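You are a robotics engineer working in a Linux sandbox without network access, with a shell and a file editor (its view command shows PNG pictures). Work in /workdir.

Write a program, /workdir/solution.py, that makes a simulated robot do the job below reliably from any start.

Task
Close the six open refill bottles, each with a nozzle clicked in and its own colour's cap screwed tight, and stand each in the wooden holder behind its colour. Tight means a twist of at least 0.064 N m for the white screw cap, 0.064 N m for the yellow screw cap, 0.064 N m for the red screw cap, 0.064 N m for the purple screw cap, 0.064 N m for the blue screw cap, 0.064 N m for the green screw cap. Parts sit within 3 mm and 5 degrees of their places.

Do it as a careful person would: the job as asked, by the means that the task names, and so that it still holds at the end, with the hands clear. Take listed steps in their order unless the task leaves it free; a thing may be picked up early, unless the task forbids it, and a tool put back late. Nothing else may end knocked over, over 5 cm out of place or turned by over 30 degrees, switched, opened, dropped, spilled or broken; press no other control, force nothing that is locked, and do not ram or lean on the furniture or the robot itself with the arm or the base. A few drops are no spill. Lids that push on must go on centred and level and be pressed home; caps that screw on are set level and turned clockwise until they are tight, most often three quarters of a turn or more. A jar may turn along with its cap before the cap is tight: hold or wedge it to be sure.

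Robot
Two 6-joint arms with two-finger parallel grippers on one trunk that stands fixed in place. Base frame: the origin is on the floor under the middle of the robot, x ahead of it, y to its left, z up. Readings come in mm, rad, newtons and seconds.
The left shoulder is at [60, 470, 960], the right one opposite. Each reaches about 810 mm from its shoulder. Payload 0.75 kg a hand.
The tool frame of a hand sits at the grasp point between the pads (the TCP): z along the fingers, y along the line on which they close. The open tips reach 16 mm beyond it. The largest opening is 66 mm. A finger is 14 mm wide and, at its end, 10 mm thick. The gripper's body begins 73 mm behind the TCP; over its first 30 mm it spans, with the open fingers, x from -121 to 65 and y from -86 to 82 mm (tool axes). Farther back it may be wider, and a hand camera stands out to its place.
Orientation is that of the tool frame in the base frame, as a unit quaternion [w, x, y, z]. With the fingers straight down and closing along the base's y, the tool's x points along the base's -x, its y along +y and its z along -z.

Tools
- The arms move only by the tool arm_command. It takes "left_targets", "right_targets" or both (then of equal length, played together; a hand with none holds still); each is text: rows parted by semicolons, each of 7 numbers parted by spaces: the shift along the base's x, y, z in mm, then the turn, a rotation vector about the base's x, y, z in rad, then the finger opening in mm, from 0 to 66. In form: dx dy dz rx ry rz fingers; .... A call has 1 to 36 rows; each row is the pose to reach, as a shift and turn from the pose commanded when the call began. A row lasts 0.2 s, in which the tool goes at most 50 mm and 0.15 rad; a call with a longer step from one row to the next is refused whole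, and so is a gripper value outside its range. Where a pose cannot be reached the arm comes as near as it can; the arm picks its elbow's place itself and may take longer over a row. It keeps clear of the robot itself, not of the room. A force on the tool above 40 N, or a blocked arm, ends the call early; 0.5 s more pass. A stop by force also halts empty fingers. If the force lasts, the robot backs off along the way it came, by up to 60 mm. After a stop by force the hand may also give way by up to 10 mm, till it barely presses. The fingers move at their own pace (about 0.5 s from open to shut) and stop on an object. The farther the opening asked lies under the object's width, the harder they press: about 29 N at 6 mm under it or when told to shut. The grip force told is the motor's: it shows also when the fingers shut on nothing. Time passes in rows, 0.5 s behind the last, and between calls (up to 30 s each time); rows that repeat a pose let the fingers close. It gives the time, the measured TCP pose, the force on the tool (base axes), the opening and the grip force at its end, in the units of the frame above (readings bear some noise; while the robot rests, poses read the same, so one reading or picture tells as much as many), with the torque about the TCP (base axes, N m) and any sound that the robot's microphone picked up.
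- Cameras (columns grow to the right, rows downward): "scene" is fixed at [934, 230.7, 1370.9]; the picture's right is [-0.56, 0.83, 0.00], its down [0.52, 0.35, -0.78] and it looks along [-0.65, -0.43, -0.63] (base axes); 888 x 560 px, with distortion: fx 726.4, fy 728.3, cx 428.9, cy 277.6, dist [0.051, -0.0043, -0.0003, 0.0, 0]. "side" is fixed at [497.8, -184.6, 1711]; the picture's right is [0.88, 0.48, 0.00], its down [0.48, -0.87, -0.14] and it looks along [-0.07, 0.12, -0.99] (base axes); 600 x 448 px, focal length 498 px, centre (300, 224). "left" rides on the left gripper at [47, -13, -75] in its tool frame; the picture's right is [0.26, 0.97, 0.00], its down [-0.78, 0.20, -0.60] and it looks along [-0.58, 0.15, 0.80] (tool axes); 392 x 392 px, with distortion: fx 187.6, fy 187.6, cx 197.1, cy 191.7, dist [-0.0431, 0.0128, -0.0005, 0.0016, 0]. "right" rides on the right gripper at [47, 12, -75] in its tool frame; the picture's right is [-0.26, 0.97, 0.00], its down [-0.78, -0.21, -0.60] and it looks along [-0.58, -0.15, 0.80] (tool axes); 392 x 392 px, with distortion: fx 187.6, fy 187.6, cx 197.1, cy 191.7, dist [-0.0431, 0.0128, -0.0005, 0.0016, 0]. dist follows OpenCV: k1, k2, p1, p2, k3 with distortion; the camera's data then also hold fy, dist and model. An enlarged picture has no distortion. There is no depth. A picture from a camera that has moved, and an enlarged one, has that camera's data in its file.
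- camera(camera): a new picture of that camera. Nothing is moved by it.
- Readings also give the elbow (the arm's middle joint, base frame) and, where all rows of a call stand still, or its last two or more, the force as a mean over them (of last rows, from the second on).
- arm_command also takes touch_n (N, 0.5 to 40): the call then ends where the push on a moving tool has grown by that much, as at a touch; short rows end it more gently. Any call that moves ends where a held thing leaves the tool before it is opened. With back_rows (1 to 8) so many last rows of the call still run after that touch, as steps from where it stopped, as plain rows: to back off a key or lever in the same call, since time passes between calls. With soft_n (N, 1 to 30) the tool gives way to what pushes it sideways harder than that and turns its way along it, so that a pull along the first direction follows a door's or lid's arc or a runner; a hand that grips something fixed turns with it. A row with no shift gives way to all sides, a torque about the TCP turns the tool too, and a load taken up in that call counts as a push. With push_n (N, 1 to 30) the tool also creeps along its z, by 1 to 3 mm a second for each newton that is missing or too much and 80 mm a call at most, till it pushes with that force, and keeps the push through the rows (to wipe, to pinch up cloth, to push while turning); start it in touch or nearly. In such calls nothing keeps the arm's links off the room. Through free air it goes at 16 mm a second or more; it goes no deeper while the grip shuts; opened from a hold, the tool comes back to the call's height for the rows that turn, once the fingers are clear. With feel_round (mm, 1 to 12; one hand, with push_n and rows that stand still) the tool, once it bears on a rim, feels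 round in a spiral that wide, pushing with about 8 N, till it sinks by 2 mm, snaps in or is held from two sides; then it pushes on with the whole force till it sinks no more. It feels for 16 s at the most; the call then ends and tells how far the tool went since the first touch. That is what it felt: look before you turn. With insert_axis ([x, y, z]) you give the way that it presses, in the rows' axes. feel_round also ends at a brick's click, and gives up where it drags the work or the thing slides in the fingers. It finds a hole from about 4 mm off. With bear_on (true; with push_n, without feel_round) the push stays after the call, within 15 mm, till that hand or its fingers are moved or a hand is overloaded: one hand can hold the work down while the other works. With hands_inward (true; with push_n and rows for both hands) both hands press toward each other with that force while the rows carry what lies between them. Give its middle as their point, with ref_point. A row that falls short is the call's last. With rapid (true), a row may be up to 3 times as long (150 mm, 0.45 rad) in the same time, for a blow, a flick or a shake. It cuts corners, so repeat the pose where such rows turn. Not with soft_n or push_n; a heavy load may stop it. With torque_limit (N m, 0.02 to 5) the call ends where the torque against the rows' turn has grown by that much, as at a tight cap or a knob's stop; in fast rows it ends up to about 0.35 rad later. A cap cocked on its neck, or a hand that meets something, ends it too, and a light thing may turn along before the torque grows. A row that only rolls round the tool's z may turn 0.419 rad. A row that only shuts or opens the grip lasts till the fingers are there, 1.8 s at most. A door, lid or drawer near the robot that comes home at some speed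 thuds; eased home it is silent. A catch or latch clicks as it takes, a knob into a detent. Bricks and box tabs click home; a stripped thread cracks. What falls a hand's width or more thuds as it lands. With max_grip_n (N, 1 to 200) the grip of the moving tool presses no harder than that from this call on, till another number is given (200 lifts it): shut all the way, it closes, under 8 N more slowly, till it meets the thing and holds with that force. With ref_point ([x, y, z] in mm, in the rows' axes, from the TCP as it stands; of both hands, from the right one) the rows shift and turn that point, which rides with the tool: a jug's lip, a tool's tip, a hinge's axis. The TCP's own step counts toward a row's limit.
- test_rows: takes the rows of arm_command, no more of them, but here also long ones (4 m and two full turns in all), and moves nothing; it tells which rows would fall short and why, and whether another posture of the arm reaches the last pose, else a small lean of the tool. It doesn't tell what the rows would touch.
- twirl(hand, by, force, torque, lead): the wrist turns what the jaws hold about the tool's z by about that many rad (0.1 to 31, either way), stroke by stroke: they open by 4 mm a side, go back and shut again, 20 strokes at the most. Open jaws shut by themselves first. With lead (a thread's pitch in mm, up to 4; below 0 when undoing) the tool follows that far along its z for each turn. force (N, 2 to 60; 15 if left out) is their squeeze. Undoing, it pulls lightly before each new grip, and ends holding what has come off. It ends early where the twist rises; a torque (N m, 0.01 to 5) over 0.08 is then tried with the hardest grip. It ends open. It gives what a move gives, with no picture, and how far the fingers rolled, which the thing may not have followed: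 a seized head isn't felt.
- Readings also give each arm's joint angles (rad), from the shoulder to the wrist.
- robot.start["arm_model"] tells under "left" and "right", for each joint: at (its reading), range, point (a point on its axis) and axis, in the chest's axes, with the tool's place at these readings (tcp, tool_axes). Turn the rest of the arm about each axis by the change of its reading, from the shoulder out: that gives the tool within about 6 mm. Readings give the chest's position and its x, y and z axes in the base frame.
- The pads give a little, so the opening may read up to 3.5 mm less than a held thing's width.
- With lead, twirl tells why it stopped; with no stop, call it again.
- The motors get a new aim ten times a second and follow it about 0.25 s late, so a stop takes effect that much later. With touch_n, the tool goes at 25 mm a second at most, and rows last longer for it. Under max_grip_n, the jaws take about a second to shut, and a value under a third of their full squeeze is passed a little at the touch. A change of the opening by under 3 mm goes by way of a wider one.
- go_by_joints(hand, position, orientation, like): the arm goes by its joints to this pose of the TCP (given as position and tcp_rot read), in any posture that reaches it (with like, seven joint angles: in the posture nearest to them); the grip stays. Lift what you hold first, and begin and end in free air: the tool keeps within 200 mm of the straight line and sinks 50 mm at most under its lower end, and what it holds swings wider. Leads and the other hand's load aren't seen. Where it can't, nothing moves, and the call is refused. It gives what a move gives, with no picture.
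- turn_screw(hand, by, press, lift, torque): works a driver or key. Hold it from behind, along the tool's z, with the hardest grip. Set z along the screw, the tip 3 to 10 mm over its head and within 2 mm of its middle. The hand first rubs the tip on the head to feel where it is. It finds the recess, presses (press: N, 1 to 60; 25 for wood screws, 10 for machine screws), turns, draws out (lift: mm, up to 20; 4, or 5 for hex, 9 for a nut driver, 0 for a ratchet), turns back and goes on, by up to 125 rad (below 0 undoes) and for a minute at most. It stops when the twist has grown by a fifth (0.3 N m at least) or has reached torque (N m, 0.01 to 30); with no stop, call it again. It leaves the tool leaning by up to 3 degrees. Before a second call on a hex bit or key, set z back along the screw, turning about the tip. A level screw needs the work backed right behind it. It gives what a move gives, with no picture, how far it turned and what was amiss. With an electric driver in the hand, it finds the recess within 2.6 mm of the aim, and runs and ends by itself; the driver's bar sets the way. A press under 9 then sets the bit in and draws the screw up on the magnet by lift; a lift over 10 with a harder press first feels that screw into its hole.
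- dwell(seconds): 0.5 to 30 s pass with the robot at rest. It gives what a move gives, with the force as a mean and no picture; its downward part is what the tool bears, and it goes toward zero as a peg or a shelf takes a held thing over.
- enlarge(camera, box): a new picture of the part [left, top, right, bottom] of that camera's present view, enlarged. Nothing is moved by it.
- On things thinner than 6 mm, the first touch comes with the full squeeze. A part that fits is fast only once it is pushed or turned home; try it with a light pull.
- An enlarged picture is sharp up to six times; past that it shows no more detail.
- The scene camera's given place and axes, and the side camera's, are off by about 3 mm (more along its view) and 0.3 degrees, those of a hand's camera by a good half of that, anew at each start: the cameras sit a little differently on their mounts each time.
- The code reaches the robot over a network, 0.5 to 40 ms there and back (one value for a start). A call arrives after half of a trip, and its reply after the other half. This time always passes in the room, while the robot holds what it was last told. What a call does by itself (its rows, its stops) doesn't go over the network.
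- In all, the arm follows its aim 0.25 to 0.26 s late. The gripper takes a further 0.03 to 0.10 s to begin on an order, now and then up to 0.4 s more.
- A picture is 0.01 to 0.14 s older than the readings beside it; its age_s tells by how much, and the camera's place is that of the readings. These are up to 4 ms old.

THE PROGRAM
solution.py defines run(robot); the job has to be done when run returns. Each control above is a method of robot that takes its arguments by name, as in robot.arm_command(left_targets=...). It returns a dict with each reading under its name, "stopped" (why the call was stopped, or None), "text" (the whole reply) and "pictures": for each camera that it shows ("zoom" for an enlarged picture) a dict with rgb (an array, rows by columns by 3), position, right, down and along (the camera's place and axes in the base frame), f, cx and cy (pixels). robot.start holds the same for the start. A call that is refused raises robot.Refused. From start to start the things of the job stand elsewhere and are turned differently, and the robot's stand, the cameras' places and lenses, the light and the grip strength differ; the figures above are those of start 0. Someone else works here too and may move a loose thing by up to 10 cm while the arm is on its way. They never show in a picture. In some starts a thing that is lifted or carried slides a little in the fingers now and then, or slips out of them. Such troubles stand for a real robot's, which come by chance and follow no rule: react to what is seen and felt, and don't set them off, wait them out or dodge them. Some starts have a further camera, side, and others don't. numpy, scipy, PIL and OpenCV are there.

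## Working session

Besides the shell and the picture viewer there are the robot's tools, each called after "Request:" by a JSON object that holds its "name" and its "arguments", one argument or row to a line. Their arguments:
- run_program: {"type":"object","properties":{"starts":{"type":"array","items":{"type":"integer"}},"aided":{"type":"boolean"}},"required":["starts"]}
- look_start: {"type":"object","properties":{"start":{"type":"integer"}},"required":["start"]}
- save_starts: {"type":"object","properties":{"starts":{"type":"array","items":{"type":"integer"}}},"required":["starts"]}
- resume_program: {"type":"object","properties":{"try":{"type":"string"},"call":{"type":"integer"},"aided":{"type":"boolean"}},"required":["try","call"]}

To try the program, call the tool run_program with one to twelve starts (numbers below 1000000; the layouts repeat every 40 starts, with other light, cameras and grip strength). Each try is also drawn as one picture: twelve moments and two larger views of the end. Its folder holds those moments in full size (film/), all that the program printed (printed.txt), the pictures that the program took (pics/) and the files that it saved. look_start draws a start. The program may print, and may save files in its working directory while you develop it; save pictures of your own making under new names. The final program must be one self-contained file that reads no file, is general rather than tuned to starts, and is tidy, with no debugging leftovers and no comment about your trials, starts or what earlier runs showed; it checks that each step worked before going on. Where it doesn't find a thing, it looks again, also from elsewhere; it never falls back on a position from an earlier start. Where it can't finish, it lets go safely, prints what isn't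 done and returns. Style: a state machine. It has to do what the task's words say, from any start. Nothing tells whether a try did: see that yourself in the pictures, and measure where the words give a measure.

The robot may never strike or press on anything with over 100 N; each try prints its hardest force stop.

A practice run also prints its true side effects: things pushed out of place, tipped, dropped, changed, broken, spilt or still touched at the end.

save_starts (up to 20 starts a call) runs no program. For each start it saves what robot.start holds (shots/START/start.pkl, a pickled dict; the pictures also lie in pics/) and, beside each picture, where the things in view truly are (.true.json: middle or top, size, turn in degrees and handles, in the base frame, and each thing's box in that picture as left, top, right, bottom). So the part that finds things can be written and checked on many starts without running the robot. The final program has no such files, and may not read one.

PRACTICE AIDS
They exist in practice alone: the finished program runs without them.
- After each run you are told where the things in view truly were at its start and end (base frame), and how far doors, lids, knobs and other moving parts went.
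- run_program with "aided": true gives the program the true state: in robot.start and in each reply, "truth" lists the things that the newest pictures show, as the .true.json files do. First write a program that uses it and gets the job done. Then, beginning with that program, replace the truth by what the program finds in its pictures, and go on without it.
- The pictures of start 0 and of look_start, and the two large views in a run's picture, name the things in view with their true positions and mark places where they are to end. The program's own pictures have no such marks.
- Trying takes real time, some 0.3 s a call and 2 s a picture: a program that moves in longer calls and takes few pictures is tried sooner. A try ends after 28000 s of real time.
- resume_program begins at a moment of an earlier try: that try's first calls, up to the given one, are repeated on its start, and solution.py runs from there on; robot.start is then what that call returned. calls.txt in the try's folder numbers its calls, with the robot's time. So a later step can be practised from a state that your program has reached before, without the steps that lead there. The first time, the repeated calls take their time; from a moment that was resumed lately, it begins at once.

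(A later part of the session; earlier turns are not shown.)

```bash
cd /workdir && cat src/p3c_views.py src/p4_arm.py
```

```text
# ---------------------------------------------------------------------------
# Pictures, and the outlines that things make in them.
# ---------------------------------------------------------------------------

HUES = {"red": (5, 22), "yellow": (55, 22), "green": (122, 42), "blue": (213, 26), "purple": (266, 34)}
COLOURS = (*HUES, "white")
STILL = np.zeros((1, 1, 2))
FINE_FIT, GOOD_FIT, POOR_FIT = 0.58, 0.42, 0.19


def ramp(value, low, high):
    return np.clip((value - low) / (high - low), 0, 1)


def balanced(rgb):
    """The picture without the cast that its grey parts show."""
    top = rgb.max(2)
    grey = rgb[(rgb.min(2) > 0.62 * top) & (top > 40) & (top < 200)]
    if len(grey) < 100:
        return rgb
    cast = np.median(grey / grey.mean(1, keepdims=True), 0)
    return np.clip(rgb * cast ** (ramp(rgb.min(2, keepdims=True), 170, 250) - 1), 0, 255).astype(np.float32)


def tint(rgb, colour):
    """How much each pixel is of a colour, from 0 to 1."""
    hue, saturation, value = cv2.split(cv2.cvtColor(rgb / 255, cv2.COLOR_RGB2HSV))
    if colour == "white":
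        coloured = np.max([tint(rgb, other) for other in HUES], 0)
        return (1 - coloured) * ramp(saturation, 0.36, 0.22) * ramp(value, 0.12, 0.25)
    middle, width = HUES[colour]
    depth = ramp(saturation + 0.15 * ramp(value, 0.85, 1) * (colour == "yellow"), 0.22, 0.4)
    return ramp(abs((hue - middle + 180) % 360 - 180), width, 0.6 * width) * depth * ramp(value, 0.05, 0.15)


def grain(rgb):
    """The direction of the edges, as a vector of twice its angle and of a length under 1."""
    across, down = (cv2.Sobel(rgb, -1, 1 - k, k) / 8 for k in (0, 1))
    uu, vv, uv = (across ** 2).sum(2), (down ** 2).sum(2), (across * down).sum(2)
    return cv2.GaussianBlur(np.dstack([uu - vv, 2 * uv]) / (uu + vv + 40)[..., None], (0, 0), 0.6)


def sample(image, pixels):
    return cv2.remap(image, pixels.astype(np.float32), None, cv2.INTER_LINEAR)


def lattice(reach, step):
    """A square grid of plane offsets."""
    run = np.arange(-int(reach / step), int(reach / step) + 1) * step
    return np.dstack(np.meshgrid(run, run))


class View:
    """A picture with its camera."""

    def __init__(self, picture, camera):
        self.camera, self.rgb = camera, np.ascontiguousarray(picture["rgb"])
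        self.size = np.array(self.rgb.shape[1::-1])
        self.focal = np.array([picture["f"], picture.get("fy", picture["f"])], float)
        self.centre = np.array([picture["cx"], picture["cy"]], float) - 0.5
        self.lens = np.array(picture.get("dist", np.zeros(5)), float)
        self.smooth = cv2.GaussianBlur(self.rgb.astype(np.float32), (0, 0), 0.7)
        self.layers = {}
        self.aim()

    def aim(self):
        self.eye, self.axes = self.camera.pose()

    def pixels(self, points):
        local = (points - self.eye) @ self.axes
        depth = np.maximum(local[..., 2], 1.0)
        u, v = local[..., 0] / depth, local[..., 1] / depth
        if self.lens.any():
            k1, k2, p1, p2, k3 = self.lens
            r2 = np.minimum(u * u + v * v, 3)
            gain = 1 + r2 * (k1 + r2 * (k2 + r2 * k3))
            u, v = (u * gain + 2 * p1 * u * v + p2 * (r2 + 2 * u * u),
                    v * gain + p1 * (r2 + 2 * v * v) + 2 * p2 * u * v)
        return np.stack([u, v], -1) * self.focal + self.centre

    def scale(self, point):
        """Pixels to a millimetre at a point."""
        return self.focal[0] / max((point - self.eye) @ self.axes[:, 2], 1.0)

    def contains(self, pixels, margin=3):
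        return ((pixels > margin) & (pixels < self.size - 1 - margin)).all(-1)

    def layer(self, name, shrink):
        """The picture at a smaller size: as it is ("rgb"), its "grain", or the tint of a colour."""
        if (name, shrink) not in self.layers:
            if name == "rgb":
                small = cv2.resize(self.rgb.astype(np.float32), None, None, 1 / shrink, 1 / shrink, cv2.INTER_AREA)
                image = balanced(cv2.GaussianBlur(small, (0, 0), 0.6))
            else:
                rgb = self.layer("rgb", shrink)
                image = grain(rgb) if name == "grain" else tint(rgb, name)
            self.layers[name, shrink] = image
        return self.layers[name, shrink]

    def probe(self, name, pixels, scale):
        """A layer's values at pixels, made as coarse as suits things of this scale."""
        shrink = 1.5 ** max(0, round(np.log(scale / 1.3) / np.log(1.5)))
        return sample(self.layer(name, shrink), (pixels + 0.5) / shrink - 0.5)

    def edges(self, pixels, normals, reach):
        """Offset and strength of the likeliest edge along each normal."""
        steps = np.arange(-np.ceil(reach) - 1.5, np.ceil(reach) + 1.6, 0.5)
        line = sample(self.smooth, np.clip(pixels[:, None] + normals[:, None] * steps[:, None], 0, self.size - 1))
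        contrast, steps = norm(line[:, 4:] - line[:, :-4]), steps[2:-2]
        before, here, after = contrast[:, :-2], contrast[:, 1:-1], contrast[:, 2:]
        peak = (here >= after) & (here > before)
        best = np.argmax(np.sqrt(here) * peak * np.exp(-0.5 * (steps[1:-1] / reach) ** 2), 1)
        before, here, after, peak = (a[np.arange(len(best)), best] for a in (before, here, after, peak))
        nudge = 0.25 * (before - after) / np.minimum(before - 2 * here + after, -1e-6)
        return steps[1:-1][best] + nudge * peak, here * peak


class Outline:
    """The visible part of the outline that a shape at a pose has in a view."""

    def __init__(self, view, shape, colour, pose, screens=(), step=2.0):
        self.view, self.shape, self.colour, self.pose = view, shape, colour, pose
        self.scale = view.scale(place(pose, shape.middle))
        points, tangents, normals = shape.outline(place(invert(pose), view.eye), step)
        world = place(pose, points)
        pixels = view.pixels(world)
        seen = view.contains(pixels)
        for screen, at, margin in screens:
            if seen.any():
                back = invert(at)
                seen[seen] = ~screen.hides(place(back, world[seen]), place(back, view.eye), margin)
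        self.share, self.points, self.world, self.spots = seen.mean(), points[seen], world[seen], pixels[seen]
        run = unit(self.motion(tangents[seen] @ pose[1].T))
        across = run[:, ::-1] * [1, -1]
        outward = (self.motion(normals[seen] @ pose[1].T) * across).sum(1)
        self.normals = across * np.where(outward < 0, -1, 1)[:, None]
        self.rates = np.stack([self.motion(axis) for axis in np.eye(3)], -1)

    def motion(self, direction):
        """How fast the points move in the picture as they move along a direction."""
        return (self.view.pixels(self.world + 0.05 * direction) - self.spots) / 0.05

    def likeness(self, colour, offsets=STILL):
        """How surely the inside is of a colour, for each row of pixel offsets."""
        inside = self.spots + offsets - self.normals * max(2.2 * self.scale, 1.8)
        share = self.view.probe(colour, inside, self.scale).mean(1)
        return ramp(share, 0.55, 0.85) if colour == "white" else ramp(share, 0.05, 0.3)

    def scores(self, offsets=STILL):
        """How well the outline suits edges and colour, for each row of pixel offsets."""
        (u, v), field = self.normals.T, self.view.probe("grain", self.spots + offsets, self.scale)
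        edges = field.reshape(len(field), -1) @ np.c_[u * u - v * v, 2 * u * v].ravel().astype(np.float32) / len(u)
        return edges * self.likeness(self.colour, offsets) if self.colour else edges

    def level_scores(self, shifts):
        """The scores for level shifts of the shape."""
        return self.scores(np.tensordot(shifts, self.rates[..., :2], (1, 2)))

    def slide(self, reach):
        """The best score, and its pose, within a level shift of this reach."""
        shifts = lattice(reach, 0.75).reshape(-1, 2)
        scores = self.level_scores(shifts)
        return scores.max(), shifted(self.pose, np.r_[shifts[scores.argmax()], 0])


class Trace(Outline):
    """A thing's outline, tied to the filter's state."""

    def __init__(self, view, thing, screens):
        step = max(0.8, 2.5 / view.scale(thing.middle()))
        super().__init__(view, thing.shape, None if thing.held() else thing.colour, thing.pose(), screens, step)
        self.thing, self.screens, self.coarse = thing, screens, max(1.0, self.scale / 3)
        rates = np.einsum("ni,nij->nj", self.normals, self.rates)
        self.rows = np.c_[rates, np.cross(self.world - self.pose[0], rates)]
        self.slope = thing.slope() - carried(view.camera.slope(), self.pose[0] - view.eye)

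    def pixels(self):
        return self.view.pixels(place(self.thing.pose(), self.points))

    def agreement(self, matched):
        """How much of the outline is matched: in all, and across the direction in which it is least."""
        share, normals, prior = matched.mean(), self.normals, 4 * np.eye(2)
        ratio = np.linalg.solve(normals.T @ normals + prior, normals[matched].T @ normals[matched] + share * prior)
        return np.sqrt(share * abs(np.linalg.eigvals(ratio)).min())

    def slid(self):
        """The pose between the pads that suits the edges best, if a held thing has slid or swung far."""
        tool, (point, axes), shaky = self.thing.parent.pose(), self.thing.local(), self.thing.shaky
        ways = np.array([np.cross(Y, axes[:, 2]) * shaky, axes[:, 2]])
        shifts, found = lattice(4, 1).reshape(-1, 2) @ ways, []
        for angle, run in itertools.product(np.arange(-4, 5) * 3.5 / self.shape.extent if shaky else (0,),
                                            range(0, int(self.shape.extent), 8)):
            pose = compose((np.zeros(3), turn(Y * angle)), (point - axes[:, 2] * run, axes))
            outline = Outline(self.view, self.shape, None, compose(tool, pose), self.screens)
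            if outline.share > 0.5 * self.share and len(outline.points) > 15:
                scores = outline.scores(np.tensordot(shifts @ tool[1].T, outline.rates, (1, 2)))
                found.append((scores.max() - 0.05 * abs(angle), shifted(pose, shifts[scores.argmax()])))
        pose = max(found, key=lambda entry: entry[0], default=(0, (point, axes)))[1]
        return pose if norm(gap(pose, (point, axes)) / spread(3, 0.1)) > 1 else None

    def strayed(self, fit):
        """May an outline that fits this badly belong a few millimetres off?"""
        if fit > FINE_FIT or self.share < 0.3 or len(self.points) < 20:
            return False
        shifts = lattice(7 * self.scale, self.coarse).reshape(-1, 1, 2)
        scores = self.scores(shifts + self.pixels() - self.spots)
        here = scores[norm(shifts[:, 0]) < 1.5 * self.coarse].max()
        return scores.max() > max(0.3, here + 0.1 * (fit > GOOD_FIT) - 0.01)

    def doubt(self, cov):
        """Standard deviation of the outline's place in the picture, in pixels."""
        local = self.slope @ cov @ self.slope.T
        return np.sqrt(np.einsum("ni,ij,nj->n", self.rows, local, self.rows).max())

    def evidence(self, offsets, weights, blur):
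        """Information on the filter's state from outline offsets that share errors of pose and size."""
        rows = np.c_[self.rows, np.full(len(offsets), self.scale)]
        matrix, vector = rows.T @ (rows * weights[:, None]), rows.T @ (weights * offsets)
        shared = 0.08 + blur / self.scale
        damp = np.linalg.inv(np.eye(7) + matrix * np.r_[spread(shared, 0.003), shared] ** 2)
        return self.slope.T @ (damp @ matrix)[:6, :6] @ self.slope, self.slope.T @ (damp @ vector)[:6]


# ---------------------------------------------------------------------------
# An arm: its readings, their errors, and moves that allow for soft joints.
# ---------------------------------------------------------------------------

SOFTNESS = np.array([3.0, 2.3, 2.1, 20.0, 6.0, 20.0]) * 1e-3
GIVE = np.array([3.0, 2.6, 3.8, 20.0, 8.0, 0.0]) * 1e-6
FRICTION = np.array([2.0, 5.0, 4.0, 1.5, 2.0, 2.0]) * 1e-3
LOAD_FRICTION = np.array([0, 1.2, 0, 0, 0, 0]) * 1e-3
ERROR_PRIOR = np.r_[0.05, 0.03, 0.03, 0.05, 0.05, 0.05, 9, 9, 4, 0.012, 0.012, 0.012]
SLACK = spread(0.5, 0.002)
TOUCH = 6.0


class Trouble(Exception):
    """A step did not work out."""


def camera_pose(picture):
    axes = np.c_[picture["right"], picture["down"], picture["along"]]
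    return np.array(picture["position"], float), Rotation.from_matrix(axes).as_matrix()


class Arm:
    def __init__(self, robot, side, belief):
        self.robot, self.side, self.belief = robot, side, belief
        self.errors, self.slack = belief.claim(12), belief.claim(6)
        belief.restart(self.errors, ERROR_PRIOR)
        belief.restart(self.slack, SLACK)
        self.joints = None
        self.read(robot.start)
        mount = compose(invert(forward(side, self.joints)), camera_pose(robot.start["pictures"][side]))
        self.camera = Frame(belief, mount, spread(1.3, 0.003), self)
        self.command, self.opening = self.joints + self.lag(self.joints, 0), OPEN
        self.heading, self.trim = np.zeros((2, 6))
        self.reached = self.joints

    def read(self, reply):
        side = self.side
        w, *xyz = reply[side + "_tcp_rot"]
        pose = np.array(reply[side + "_position"], float), Rotation.from_quat([*xyz, w]).as_matrix()
        joints = np.delete(reply[side + "_joint angles"], 2) * JOINT_SIGN[side]
        weights = 1 / spread(0.08, 0.0007)
        matrix = np.r_[jacobian(side, joints) * weights[:, None], np.eye(6) / 0.0006]
        misfit = np.r_[gap(pose, forward(side, joints)) * weights, np.zeros(6)]
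        joints = joints + np.linalg.lstsq(matrix, misfit, rcond=None)[0]
        if self.joints is not None:
            self.belief.fade(self.slack, SLACK, np.exp(-norm(joints - self.joints) / 1.5))
        self.joints, self.stopped, self.fresh = joints, reply.get("stopped"), True
        self.snapped = "snap" in reply.get("text", "").partition("heard")[2]
        self.force, self.moment = np.array(reply[side + "_force"]), np.array(reply[side + "_moment"])
        self.width, self.squeeze = reply[side + "_grip_width"], reply[side + "_grasp_force"]

    def footing(self):
        """The true pose of the frame in which the readings are reckoned."""
        errors = self.belief.mean[self.errors]
        axes = turn(errors[9:])
        return SHOULDER[self.side] + errors[6:9] - axes @ SHOULDER[self.side], axes

    def pose(self, joints=None):
        """Where the tool truly is at these joint readings."""
        joints = self.joints if joints is None else joints
        slack = self.belief.mean[self.slack]
        point, axes = compose(self.footing(), forward(self.side, joints + self.belief.mean[self.errors][:6]))
        return point + slack[:3], turn(slack[3:]) @ axes

    def bodies(self, fingers_only=False):
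        """The arm's blocks with their poses."""
        tool = self.pose()
        parts = finger_parts(self.width) if fingers_only else hand_parts(self.width)
        links = chain(self.side, self.joints)
        limbs = [] if fingers_only else [(UPPER_ARM, links[1]), (FOREARM, links[2])]
        return [(block, compose(tool, at)) for block, at in parts] + limbs

    def slope(self):
        slope = np.zeros((6, len(self.belief.mean)))
        by_joints = jacobian(self.side, self.joints + self.belief.mean[self.errors][:6])
        by_footing = carried(np.eye(6), self.pose()[0] - SHOULDER[self.side])
        slope[:, self.errors] = np.c_[np.kron(np.eye(2), self.footing()[1]) @ by_joints, by_footing]
        slope[:, self.slack] = np.eye(6)
        return slope

    def solve(self, pose, margin=0.0):
        """The joint readings at which the tool truly has one or many poses; NaN where it cannot."""
        slack = self.belief.mean[self.slack]
        pose = compose(invert(self.footing()), (pose[0] - slack[:3], turn(-slack[3:]) @ pose[1]))
        joints = inverse(self.side, pose) - self.belief.mean[self.errors][:6]
        fits = ((joints > JOINT_LOW + margin) & (joints < JOINT_HIGH - margin)).all(-1, keepdims=True)
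        return np.where(fits, joints, np.nan)

    def lag(self, joints, heading):
        """How far the command must lead joints that move this way."""
        torque = gravity_torque(self.side, joints)
        return -SOFTNESS * torque + heading * (FRICTION + LOAD_FRICTION * abs(torque))

    def send(self, commands, opening=None, **options):
        """Play joint commands as rows; tells whether they ran to their end."""
        self.opening = self.opening if opening is None else opening
        for first in range(0, len(commands), 36):
            origin, batch = forward(self.side, self.command), commands[first:first + 36]
            rows = "; ".join(" ".join(f"{value:.5f}" for value in (*gap(forward(self.side, joints), origin),
                                                                   self.opening)) for joints in batch)
            reply = self.robot.arm_command(**{self.side + "_targets": rows}, **options)
            self.read(reply)
            self.command, self.reached = batch[-1], self.joints
            meant = self.command - self.lag(self.joints, 0)
            short = norm(forward(self.side, meant)[0] - forward(self.side, self.joints)[0])
            if self.stopped or short > 45 + 2 * norm(self.force) or abs(meant - self.joints).max() > 0.3:
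                self.command, self.heading = self.joints + self.lag(self.joints, 0), np.zeros(6)
                return False
        return True

    def divide(self, start, end, pace):
        """Joint commands from start to end in steps that a row can take."""
        for count in itertools.count(1):
            steps = np.linspace(start, end, count + 1)
            poses = [forward(self.side, joints) for joints in steps]
            gaps = np.array([gap(b, a) for a, b in zip(poses, poses[1:])])
            if norm(gaps[:, :3]).max() < pace and norm(gaps[:, 3:]).max() < 0.135:
                return list(steps[1:])

    def follow(self, path, opening=None, pace=40.0, pressed=False):
        """Lead the joints through these readings, ahead by their sag, their friction and a trim.

        The trim is what the last command led by beyond that, unless the tool is pressed on something.
        A slow move first takes up the friction, so that all joints set off together.
        """
        start, last, commands = self.joints, self.joints, [self.command]
        if not pressed:
            self.trim = self.command - self.reached - self.lag(self.reached, self.heading)
        for joints in path:
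            change = joints - last
            wanted = np.sign(change) * np.where(abs(change) > 0.01, 1.0, 0.8)
            reverses = (abs(change) > 5e-4) & (wanted * (wanted - self.heading) > 0)
            self.heading = np.where(reverses, wanted, self.heading)
            if pace < 10 and reverses.any():
                commands += self.divide(commands[-1], last + self.trim + self.lag(last, self.heading), 10)
            commands += self.divide(commands[-1], joints + self.trim + self.lag(joints, self.heading), pace)
            last = joints
        done = self.send(commands[1:], opening)
        moved = (self.joints - start) * self.heading > 5e-4
        self.heading = np.where(moved, np.sign(self.heading), self.heading)
        return done

    def push(self, shift, force, roll=0.0):
        """Shift and turn the tool by a little, and make it bear down with a force."""
        rates = jacobian(self.side, self.joints)
        change = np.linalg.solve(rates, shift) - GIVE * rates[2] * 0.8 * (force - self.force[2])
        change[5] += roll
        self.heading = np.zeros(6)
        return self.send(self.divide(self.command, self.command + change, 6))

    def grip(self, opening, **options):
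        return self.send([self.command], opening, **options)

    def line(self, pose):
        """Joint readings along the straight way to a pose."""
        start = self.pose()
        way = gap(pose, start)
        count = int(max(norm(way[:3]) / 30, norm(way[3:]) / 0.11)) + 1
        path = [self.solve((start[0] + way[:3] * part, turn(way[3:] * part) @ start[1]))
                for part in np.linspace(0, 1, count + 1)[1:]]
        if np.isnan(path).any():
            raise Trouble(f"the {self.side} arm cannot reach that far")
        return path

    def glide(self, pose, **options):
        return self.follow(self.line(pose), **options)

    def near(self, pose, tolerance):
        miss = gap(self.pose(), pose)
        return norm(miss[:3] * [1, 1, 0.55]) < tolerance and norm(miss[3:]) < 0.02

    def settle(self, pose, tolerance):
        """Glide to a pose and correct until the tool is within the tolerance, but stay above what it lands on."""
        landed = False
        for attempt in range(8):
            if self.near(pose, tolerance * (1 + 0.08 * attempt)) and not landed:
                break
            if not self.glide(pose, pressed=landed):
                return False
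            rest = self.pose()[0][2] - pose[0][2]
            landed = self.force[2] > TOUCH and rest > -1
            pose = shifted(pose, Z * (rest + 1.5) * landed)
        return True
```

```bash
cd /workdir && cat src/p5_sight.py src/p6_find.py
```

```text
# ---------------------------------------------------------------------------
# The world as the program knows it, and how pictures keep that up to date.
# ---------------------------------------------------------------------------

ON_THREAD = spread([0.3, 0.3, 0.8], [0.02, 0.02, 0])


class World:
    def __init__(self, robot):
        self.robot, self.belief = robot, Belief()
        self.arms = {side: Arm(robot, side, self.belief) for side in SIDES}
        self.cameras = {side: arm.camera for side, arm in self.arms.items()}
        self.lenses = {}
        for name, picture in robot.start["pictures"].items():
            if name not in SIDES:
                self.cameras[name] = Frame(self.belief, camera_pose(picture), spread(3.5, 0.005))
            self.lenses[name] = View(picture, self.cameras[name])
        self.fixed = [name for name in self.cameras if name not in SIDES]
        self.holder = Thing(self.belief, "holder", None, HOLDER)
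        self.bottles = {colour: Thing(self.belief, "bottle", colour, BOTTLE) for colour in COLOURS}
        self.caps = {colour: Thing(self.belief, "cap", colour, CAP) for colour in COLOURS}
        nozzles = [Thing(self.belief, "nozzle", "white", RACKED_NOZZLE) for _ in COLOURS]
        self.things = [self.holder, *self.bottles.values(), *self.caps.values(), *nozzles]

    def placed(self):
        return [thing for thing in self.things if thing.placed]

    def riders(self, carrier, kind=None):
        return [thing for thing in self.things if thing.parent is carrier and kind in (None, thing.kind)]

    def held(self):
        return [thing for thing in self.things if thing.held()]

    def missing(self):
        """The things that have to be sought; what rides on another is first looked for with it."""
        return [thing for thing in self.things
                if not (thing.seen or thing.held()) and (not thing.parent or thing.parent.seen)]

    def plug(self, bottle):
        """The nozzle in a bottle is now one with it."""
        self.things.remove(self.riders(bottle)[0])
        bottle.shape = PLUGGED_BOTTLE

    def join(self, bottle):
        """The cap on a bottle is now one with it."""
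        self.things.remove(self.caps[bottle.colour])
        bottle.shape = CLOSED_BOTTLE

    def part(self, bottle):
        """A bottle's cap is a thing of its own again, to be screwed further."""
        cap, bottle.shape = self.caps[bottle.colour], PLUGGED_BOTTLE
        cap.restart((Z * (CAP_SEAT + 1.5), np.eye(3)), ON_THREAD * 2, bottle)
        cap.seen, cap.misses = True, 0
        self.things.append(cap)

    def picture(self, name, centre=None, radius=None):
        """A new view from a camera, whole or enlarged round a point; arms creep, so their readings are renewed."""
        if not any(arm.fresh for arm in self.arms.values()):
            reply = self.robot.dwell(seconds=0.5)
            for arm in self.arms.values():
                arm.read(reply)
        if centre is None:
            picture = self.robot.camera(camera=name)["pictures"][name]
        else:
            lens = self.lenses[name]
            lens.aim()
            half = lens.size * np.clip(radius * lens.scale(centre) / lens.size[1], 1 / 12, 0.49)
            middle = np.clip(lens.pixels(centre), half, lens.size - half)
            box = [round(value) for value in np.r_[middle - half, middle + half]]
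            picture = self.robot.enlarge(camera=name, box=box)["pictures"]["zoom"]
        return View(picture, self.cameras[name])

    def robot_screens(self, view):
        """The robot's blocks that a camera may see, with their poses and margins."""
        found = [(BASE, (np.zeros(3), np.eye(3)), 5.0)]
        for arm in self.arms.values():
            own = arm.camera is view.camera
            found += [(block, at, 1.0 if own else 3.0) for block, at in arm.bodies(fingers_only=own)]
        return [(block, at, margin) for block, at, margin in found
                if block.distance(place(invert(at), view.eye)) > margin]

    def screens(self, view, middle, extent, but=None):
        """Whatever may stand between a camera and a body."""
        found = [(other.shape, other.pose(), -0.25 if other is self.holder else 0.5)
                 for other in self.things if other.seen and other is not but]
        ray = unit(middle - view.eye)
        return [(shape, at, margin) for shape, at, margin in found + self.robot_screens(view)
                if norm(np.cross(place(at, shape.middle) - view.eye, ray)) < 1.3 * (shape.extent + extent)]

    def traces(self, view, things):
        view.aim()
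        found = []
        for thing in things:
            middle, extent = thing.middle(), thing.shape.extent
            ahead = (middle - view.eye) @ view.axes[:, 2] > 0.5 * norm(middle - view.eye)
            if ahead and view.contains(view.pixels(middle), -extent * view.scale(middle)):
                trace = Trace(view, thing, self.screens(view, middle, extent, thing))
                if len(trace.points) >= 8 and trace.share > 0.15:
                    found.append(trace)
        return found

    def adjust(self, prior, findings, blur=0.15):
        """One step of the iterated filter; returns the covariance that it would leave."""
        belief, count = self.belief, len(prior)
        matrix, vector = np.zeros((count, count)), np.zeros(count)
        for trace, offsets, weights in findings:
            more_matrix, more_vector = trace.evidence(offsets, weights, blur)
            matrix, vector = matrix + more_matrix, vector + more_vector
        cov = np.linalg.solve(np.eye(count) + belief.cov @ matrix, belief.cov)
        belief.mean[:] = prior + cov @ (vector + matrix @ (belief.mean - prior))
        return (cov + cov.T) / 2

    def observe(self, view, things=None):
        """Fit the things' outlines to a view; returns each trace with how well it fits."""
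        prior, cov = self.belief.mean.copy(), self.belief.cov
        things = things or self.placed()
        traces = self.traces(view, things)
        firm = [trace for trace in traces if trace.thing.seen]
        if len(firm) > 2 and np.median([trace.doubt(cov) for trace in firm]) > 4:
            cov = self.adjust(prior, common_leads(firm, cov), blur=2.0)
            traces = self.traces(view, things)
        for _ in range(2):
            if any(trace.doubt(cov) > 1.2 * trace.coarse for trace in traces):
                leads = [lead for trace in traces for lead in own_lead(trace, cov)]
                cov = self.adjust(prior, leads, blur=0.8)
                traces = self.traces(view, things)
        fits = {}
        for reach in (4, 3, 3, 2, 2):
            view.aim()
            findings = []
            for trace in traces:
                reach_here = reach * trace.coarse
                offsets, strength = view.edges(trace.pixels(), trace.normals, reach_here)
                weights = np.minimum(strength / 40, 1) / (1 + (offsets / (0.3 * reach_here)) ** 2)
                fits[trace] = trace.agreement((abs(offsets) < 0.9 * trace.coarse) & (strength > 12))
                if reach == 2:
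                    fits[trace] *= ramp(trace.scores((trace.pixels() - trace.spots)[None])[0], 0.1, 0.25)
                if reach > 2 or fits[trace] > GOOD_FIT:
                    findings.append((trace, offsets, weights / trace.coarse ** 2))
            cov = self.adjust(prior, findings)
        self.belief.cov = cov
        view.aim()
        return fits

    def reconsider(self, view, prior, fits):
        """Try whether the things that fit badly have been nudged or have slid; returns the fits that hold."""
        slides = {trace.thing: trace.slid() for trace, fit in fits.items()
                  if trace.thing.parent is view.camera.parent and trace.thing.held() and fit < FINE_FIT + 0.08}
        strays = {trace.thing: max(FINE_FIT - 0.08 * trace.thing.held(), fit + 0.14) for trace, fit in fits.items()
                  if slides.get(trace.thing) or trace.strayed(fit)}
        settled = self.belief.copy()
        while strays:
            self.belief.restore(prior)
            for thing in strays:
                thing.unsettle(view.camera, slides.get(thing))
            again = self.observe(view)
            proven = [trace.thing for trace, fit in again.items() if fit > strays.get(trace.thing, 1)]
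            if len(proven) == len(strays):
                return again
            strays = {thing: strays[thing] for thing in proven}
        self.belief.restore(settled)
        return fits

    def study(self, view):
        """Learn from a view where things are, and whether they are still there; returns those that it shows."""
        prior, shown = self.belief.copy(), set()
        fits = self.reconsider(view, prior, self.observe(view))
        for arm in self.arms.values():
            arm.fresh = False
        for trace, fit in fits.items():
            if fit > GOOD_FIT:
                trace.thing.confirm(view.eye)
                shown.add(trace.thing)
            elif fit < POOR_FIT and trace.share > 0.6 and trace.scale > 0.6:
                trace.thing.miss()
        return shown

    def study_closely(self, names, things, radius):
        """Study enlarged pictures from those of the cameras that have some of the things in sight."""
        centre = np.mean([thing.middle() for thing in things], 0)
        views = [self.picture(name, centre, radius) for name in names if self.traces(self.lenses[name], things)]
        return set().union(*map(self.study, views))


def lead(trace, shift, score):
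    """A coarse finding: the outline as a whole lies this many pixels off."""
    count = len(trace.points)
    return [(trace, trace.normals @ shift, np.full(count, 4 * score / count / trace.coarse ** 2))] * (score > 0.25)


def own_lead(trace, cov):
    """Seek an outline as far from its place as the doubt allows."""
    doubt = max(trace.doubt(cov), trace.coarse)
    shifts = lattice(3.5 * doubt, max(trace.coarse, doubt / 6)).reshape(-1, 2)
    scores = trace.scores(shifts[:, None])
    best = np.argmax(scores - 0.012 * (norm(shifts) / doubt) ** 2)
    return lead(trace, shifts[best], float(scores[best]))


def common_leads(traces, cov):
    """Seek many outlines that are all off by about the same shift."""
    reach = 3.5 * np.median([trace.doubt(cov) for trace in traces])
    grid = lattice(reach, max(1.5, reach / 40))
    shifts, slack = grid.reshape(-1, 2), len(grid) // 12 * 2 + 3
    maps = [trace.scores(shifts[:, None]).clip(min=0).reshape(grid.shape[:2]) for trace in traces]
    votes = sum(cv2.dilate(scores ** 2, np.ones((slack, slack))) * (0.3 if trace.colour == "white" else 1)
                for trace, scores in zip(traces, maps))
    near = abs(shifts - shifts[cv2.GaussianBlur(votes, (0, 0), 1).argmax()]).max(1) < reach * slack / len(grid)
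    leads = []
    for trace, scores in zip(traces, maps):
        best = np.argmax(scores.ravel() * near)
        leads += lead(trace, shifts[best], float(scores.ravel()[best]))
    return leads


# ---------------------------------------------------------------------------
# Finding things whose place is not known.
# ---------------------------------------------------------------------------

BENCH = np.dstack(np.meshgrid(np.arange(200, 800, 2.0), np.arange(-520, 520, 2.0), indexing="ij"))


def bench_points(height):
    return np.dstack([BENCH, np.full(BENCH.shape[:2], float(height))])


def peaks(scores, spacing, least, most):
    """Indices of the highest local maxima of a map."""
    scores = scores.astype(np.float32)
    found = np.argwhere((scores >= cv2.dilate(scores, np.ones((spacing, spacing)))) & (scores > least))
    return sorted(map(tuple, found), key=lambda index: -scores[index])[:most]


def find_holder(world, view):
    """Score and pose of the likeliest row of six round holes."""
    points = bench_points(TABLE + HOLDER.top)
    pixels = view.pixels(points)
    inside = view.contains(pixels)
    if not inside.any():
        return 0, None
    scale = view.scale(points[inside].mean(0))
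    field = view.probe("grain", pixels, scale)
    along_x, along_y = np.gradient(pixels, axis=(0, 1))
    radius, rings = HOLDER.hole_radius / 2, 0
    for angle in np.linspace(0, 2 * np.pi, 24, endpoint=False):
        u, v = unit(along_y * np.cos(angle) - along_x * np.sin(angle)).transpose(2, 0, 1)
        match = (field[..., 0] * (v * v - u * u) - field[..., 1] * 2 * u * v) * inside
        rings = rings + moved(match, radius * np.cos(angle), radius * np.sin(angle)) / 24
    rings, found = cv2.dilate(rings, np.ones((2, 2))), []
    for yaw in np.arange(-np.pi / 2, np.pi / 2, 0.025):
        row = sum(moved(rings, -run * np.sin(yaw) / 2, run * np.cos(yaw) / 2) for run in HOLDER.holes[:, 1])
        found.append((row.max(), yaw, points.reshape(-1, 3)[row.argmax()] - Z * HOLDER.top))
    _, yaw, middle = max(found, key=lambda entry: entry[0])
    poses = [(middle - turn(Z * angle) @ X * HOLDER.holes[0, 0], turn(Z * angle))
             for half in (0, np.pi) for angle in yaw + half + np.linspace(-0.03, 0.03, 5)]
    screens = world.screens(view, middle, HOLDER.extent, world.holder)
    outlines = [Outline(view, HOLDER, None, pose, screens, 4.0) for pose in poses]
    return max([outline.slide(5) for outline in outlines if outline.share > 0.5],
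               key=lambda entry: entry[0], default=(0, None))


def moved(image, rows, columns):
    """The image as seen from this far down and to the right."""
    shift = np.array([[1, 0, -columns], [0, 1, -rows]], float)
    return cv2.warpAffine(image.astype(np.float32), shift, image.shape[::-1])


def taken(world, view, but=None):
    """A mask of the pixels that belong to the robot or to things already seen."""
    mask = np.zeros(view.size[::-1], np.float32)
    for thing in world.things:
        if thing.seen and thing is not but and (thing.middle() - view.eye) @ view.axes[:, 2] > 30:
            centres, radii = thing.shape.balls()
            for pixel, radius in zip(view.pixels(place(thing.pose(), centres)), radii * view.scale(thing.middle())):
                cv2.circle(mask, (round(pixel[0]), round(pixel[1])), round(radius), 1, -1)
    for block, at, _ in world.robot_screens(view):
        points = place(at, block.points)
        if ((points - view.eye) @ view.axes[:, 2]).mean() > 0:
            cv2.fillConvexPoly(mask, cv2.convexHull(view.pixels(points).clip(-9000, 9000).astype(np.int32)), 1)
    return mask


def standing(shape):
    """The shape and pose, over the origin, that a thing has on the bench or in the tray."""
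    return [(RACKED_NOZZLE, (Z * NOZZLE_FOOT, np.eye(3))) if shape is NOZZLE else (shape, (Z * TABLE, np.eye(3)))]


def fallen(shape):
    return [(shape, shape.lying(heading)) for heading in np.linspace(0, 2 * np.pi, 20, endpoint=False)]


def stances(world, shape, astray):
    """Groups of stances, each with where it can occur. A part that has gone astray may lie, or rest on the holder."""
    if not astray:
        return [(standing(shape), True)]
    local = place(invert(world.holder.pose()), bench_points(TABLE))
    over = (abs(local) < HOLDER.half + 6)[..., :2].all(2)
    in_hole = norm((local[:, :, None] - HOLDER.holes)[..., :2]).min(2) < 6

    def lifted(options, height):
        return [(shape, shifted(pose, Z * height)) for _, pose in options]

    upright = [(shape, (Z * TABLE, np.eye(3)))]
    return [(standing(shape), ~over), (fallen(shape), True), (lifted(fallen(shape), HOLDER.top), over),
            (lifted(upright, HOLDER.top), over & ~in_hole), (lifted(upright, HOLDER.floor), in_hole)]


def candidates(view, options, colours, allowed, mask, screens):
    """Scores, poses and shapes of the places where one of the stances suits the edges."""
    shape, pose = options[0]
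    points = bench_points(place(pose, shape.middle)[2])
    pixels = view.pixels(points)
    allowed = allowed & view.contains(pixels) & (sample(mask, pixels) < 0.5)
    if not allowed.any():
        return []
    scale, free = view.scale(points[allowed].mean(0)), 1 - sample(mask, pixels)
    allowed &= cv2.GaussianBlur(norm(view.probe("grain", pixels, scale)) * free, (0, 0), shape.radius / 2) > 0.1
    allowed &= cv2.blur(sum(view.probe(colour, pixels, scale) for colour in colours) * free, (21, 21)) > 0.02
    scores = np.zeros((len(options), *allowed.shape))
    for row, column in np.unique(np.argwhere(allowed) // 30, axis=0) * 30:
        cells = np.argwhere(allowed[row:row + 30, column:column + 30]) + (row, column)
        spots = BENCH[tuple(cells.T)]
        for layer, (shape, pose) in zip(scores, options):
            outline = Outline(view, shape, None, shifted(pose, np.r_[spots.mean(0), 0]))
            if outline.share > 0.5:
                layer[tuple(cells.T)] = outline.level_scores(spots - spots.mean(0))
    found = []
    for index in peaks(scores.max(0), 5, 0.25, 30):
        shape, pose = options[scores[(slice(None), *index)].argmax()]
        outlines = [Outline(view, shape, None, compose((np.r_[BENCH[index], 0], turn(Z * spin)), pose), screens)
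                    for spin in ((-0.1, 0, 0.1) if len(options) > 1 else (0,))]
        if all(outline.share > 0.5 for outline in outlines):
            found.append((*max((outline.slide(3) for outline in outlines), key=lambda entry: entry[0]), shape))
    return found


def overlaps(shape, pose, other):
    centres, radii = shape.balls()
    other_centres, other_radii = other.shape.balls()
    distances = norm(place(pose, centres)[:, None] - place(other.pose(), other_centres))
    return (distances - radii[:, None] - other_radii).min() < -2


def find_parts(world, view, missing, allowed, astray):
    """Look for the bottles, caps and nozzles that are missing; returns those found."""
    ground, offers, found = world.holder if astray else None, [], []
    mask, screens = taken(world, view, ground), [(HOLDER, world.holder.pose(), -0.25)] * astray
    guises = {thing: [thing.whole()] + [CLOSED_BOTTLE] * len(world.riders(thing, "cap")) for thing in missing}
    for shape in dict.fromkeys(sum(guises.values(), [])):
        colours = {thing.colour for thing in missing if shape in guises[thing]}
        for options, where in stances(world, shape, astray):
            offers += [(*offer, shape) for offer in candidates(view, options, colours, allowed & where, mask, screens)]
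    for _, pose, shape, whole in sorted(offers, key=lambda offer: -offer[0] * offer[2].extent ** 0.3):
        if any(other.seen and other is not ground and overlaps(shape, pose, other) for other in world.things):
            continue
        outline = Outline(view, shape, None, pose, world.screens(view, place(pose, shape.middle), shape.extent))
        inner = outline.spots - outline.normals * 2 * outline.scale
        if outline.share < 0.5 or sample(mask, inner[None]).mean() > 0.5:
            continue
        colour = max(COLOURS, key=outline.likeness)
        alike = [thing for thing in missing if whole in guises[thing] and thing.colour == colour and not thing.seen]
        if alike and outline.scores() * outline.likeness(colour) > (0.55 if colour == "white" else 0.45):
            thing = min(alike, key=lambda other: norm(other.pose()[0] - pose[0]))
            thing.shape = shape if whole is NOZZLE else thing.shape
            upright = spread([6, 6, 2.5 if whole is NOZZLE else 0.1], 0)
            thing.turn_up(pose, upright if pose[1][2, 2] > 0.9 else spread([6, 6, 1], [0.04, 0.04, 0.15]))
            found.append(thing)
            mask = taken(world, view, ground)
    return found


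def find_stance(world, view, thing, eye):
    """Seen from one place, a thing may be nearer or lean that way; a second view decides. Tells whether it fits."""
    (point, axes), middle, shape = thing.pose(), thing.middle(), thing.whole()
    ray, screens = unit(eye - middle), world.screens(view, middle, shape.extent + 30, thing)

    def rated(shape, pose, reach):
        outline = Outline(view, shape, thing.colour, pose, screens)
        return outline.slide(reach) if outline.share > 0.35 else (0, pose)

    plain, found = rated(thing.shape, (point, axes), 4)[0], []
    if plain > 0.55:
        return True
    for angle, height in itertools.product(np.arange(-12, 13) * 0.14, range(0, 32, 4)):
        turned = turn(unit(np.cross(ray, axes[:, 2])) * angle) @ axes
        pose = middle - turned @ shape.middle, turned
        found.append(rated(shape, shifted(pose, ray * (TABLE + height - shape.lowest(pose)) / ray[2]), 3))
    score, pose = max(found, key=lambda entry: entry[0])
    if score > max(plain + 0.1, 0.5):
        thing.shape = shape
        thing.turn_up(pose, spread(3, 0.08))
    return score > 0.5 or plain > 0.4


def bareness(world, view):
    """Where a view shows the bench at all, and where it shows it bare."""
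    points = bench_points(TABLE)
    pixels = view.pixels(points)
    ahead = (points - view.eye) @ view.axes[:, 2] > 0.5 * norm(points - view.eye)
    shown = ahead & view.contains(pixels) & (sample(cv2.dilate(taken(world, view), np.ones((7, 7))), pixels) < 0.5)
    if not shown.any():
        return shown, shown
    rgb = view.probe("rgb", pixels, view.scale(points[shown].mean(0)))
    top = rgb.max(2)
    grey = (top - rgb.min(2) < 0.22 * top + 6) & (top < 225)
    rough = norm(rgb - cv2.GaussianBlur(rgb, (0, 0), 2.5)) > 8 + 0.12 * top
    return shown, shown & grey & ~rough


def label_samples(world, view):
    """For each of the holder's labels, the sum of red, green and blue in a view, and the count."""
    pose, sums = world.holder.pose(), np.zeros((6, 4))
    patch = corners((-3, 0, 3), np.linspace(-11, 11, 7), (0,))
    for index, centre in enumerate(HOLDER.labels):
        points = place(pose, centre + patch)
        shown = view.contains(view.pixels(points))
        for screen, at, margin in world.screens(view, points.mean(0), 16, world.holder):
            shown &= ~screen.hides(place(invert(at), points), place(invert(at), view.eye), margin + 1)
        if shown.sum() > 8:
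            rgb = view.probe("rgb", view.pixels(points[shown])[None], view.scale(points[0]))[0]
            sums[index] = np.r_[np.median(rgb, 0), 1]
    return sums


def label_order(sums):
    """Which hole belongs to each colour: the match that best explains how the labels differ."""
    pure = np.array([np.cos(np.radians(hue - np.array([0, 120, 240]))) for hue, _ in HUES.values()] + [0 * Z])
    holes, colours = linear_sum_assignment(-(sums[:, :3] / np.maximum(sums[:, 3:], 1)) @ pure.T)
    return {COLOURS[colour]: hole for hole, colour in zip(holes, colours)}
```

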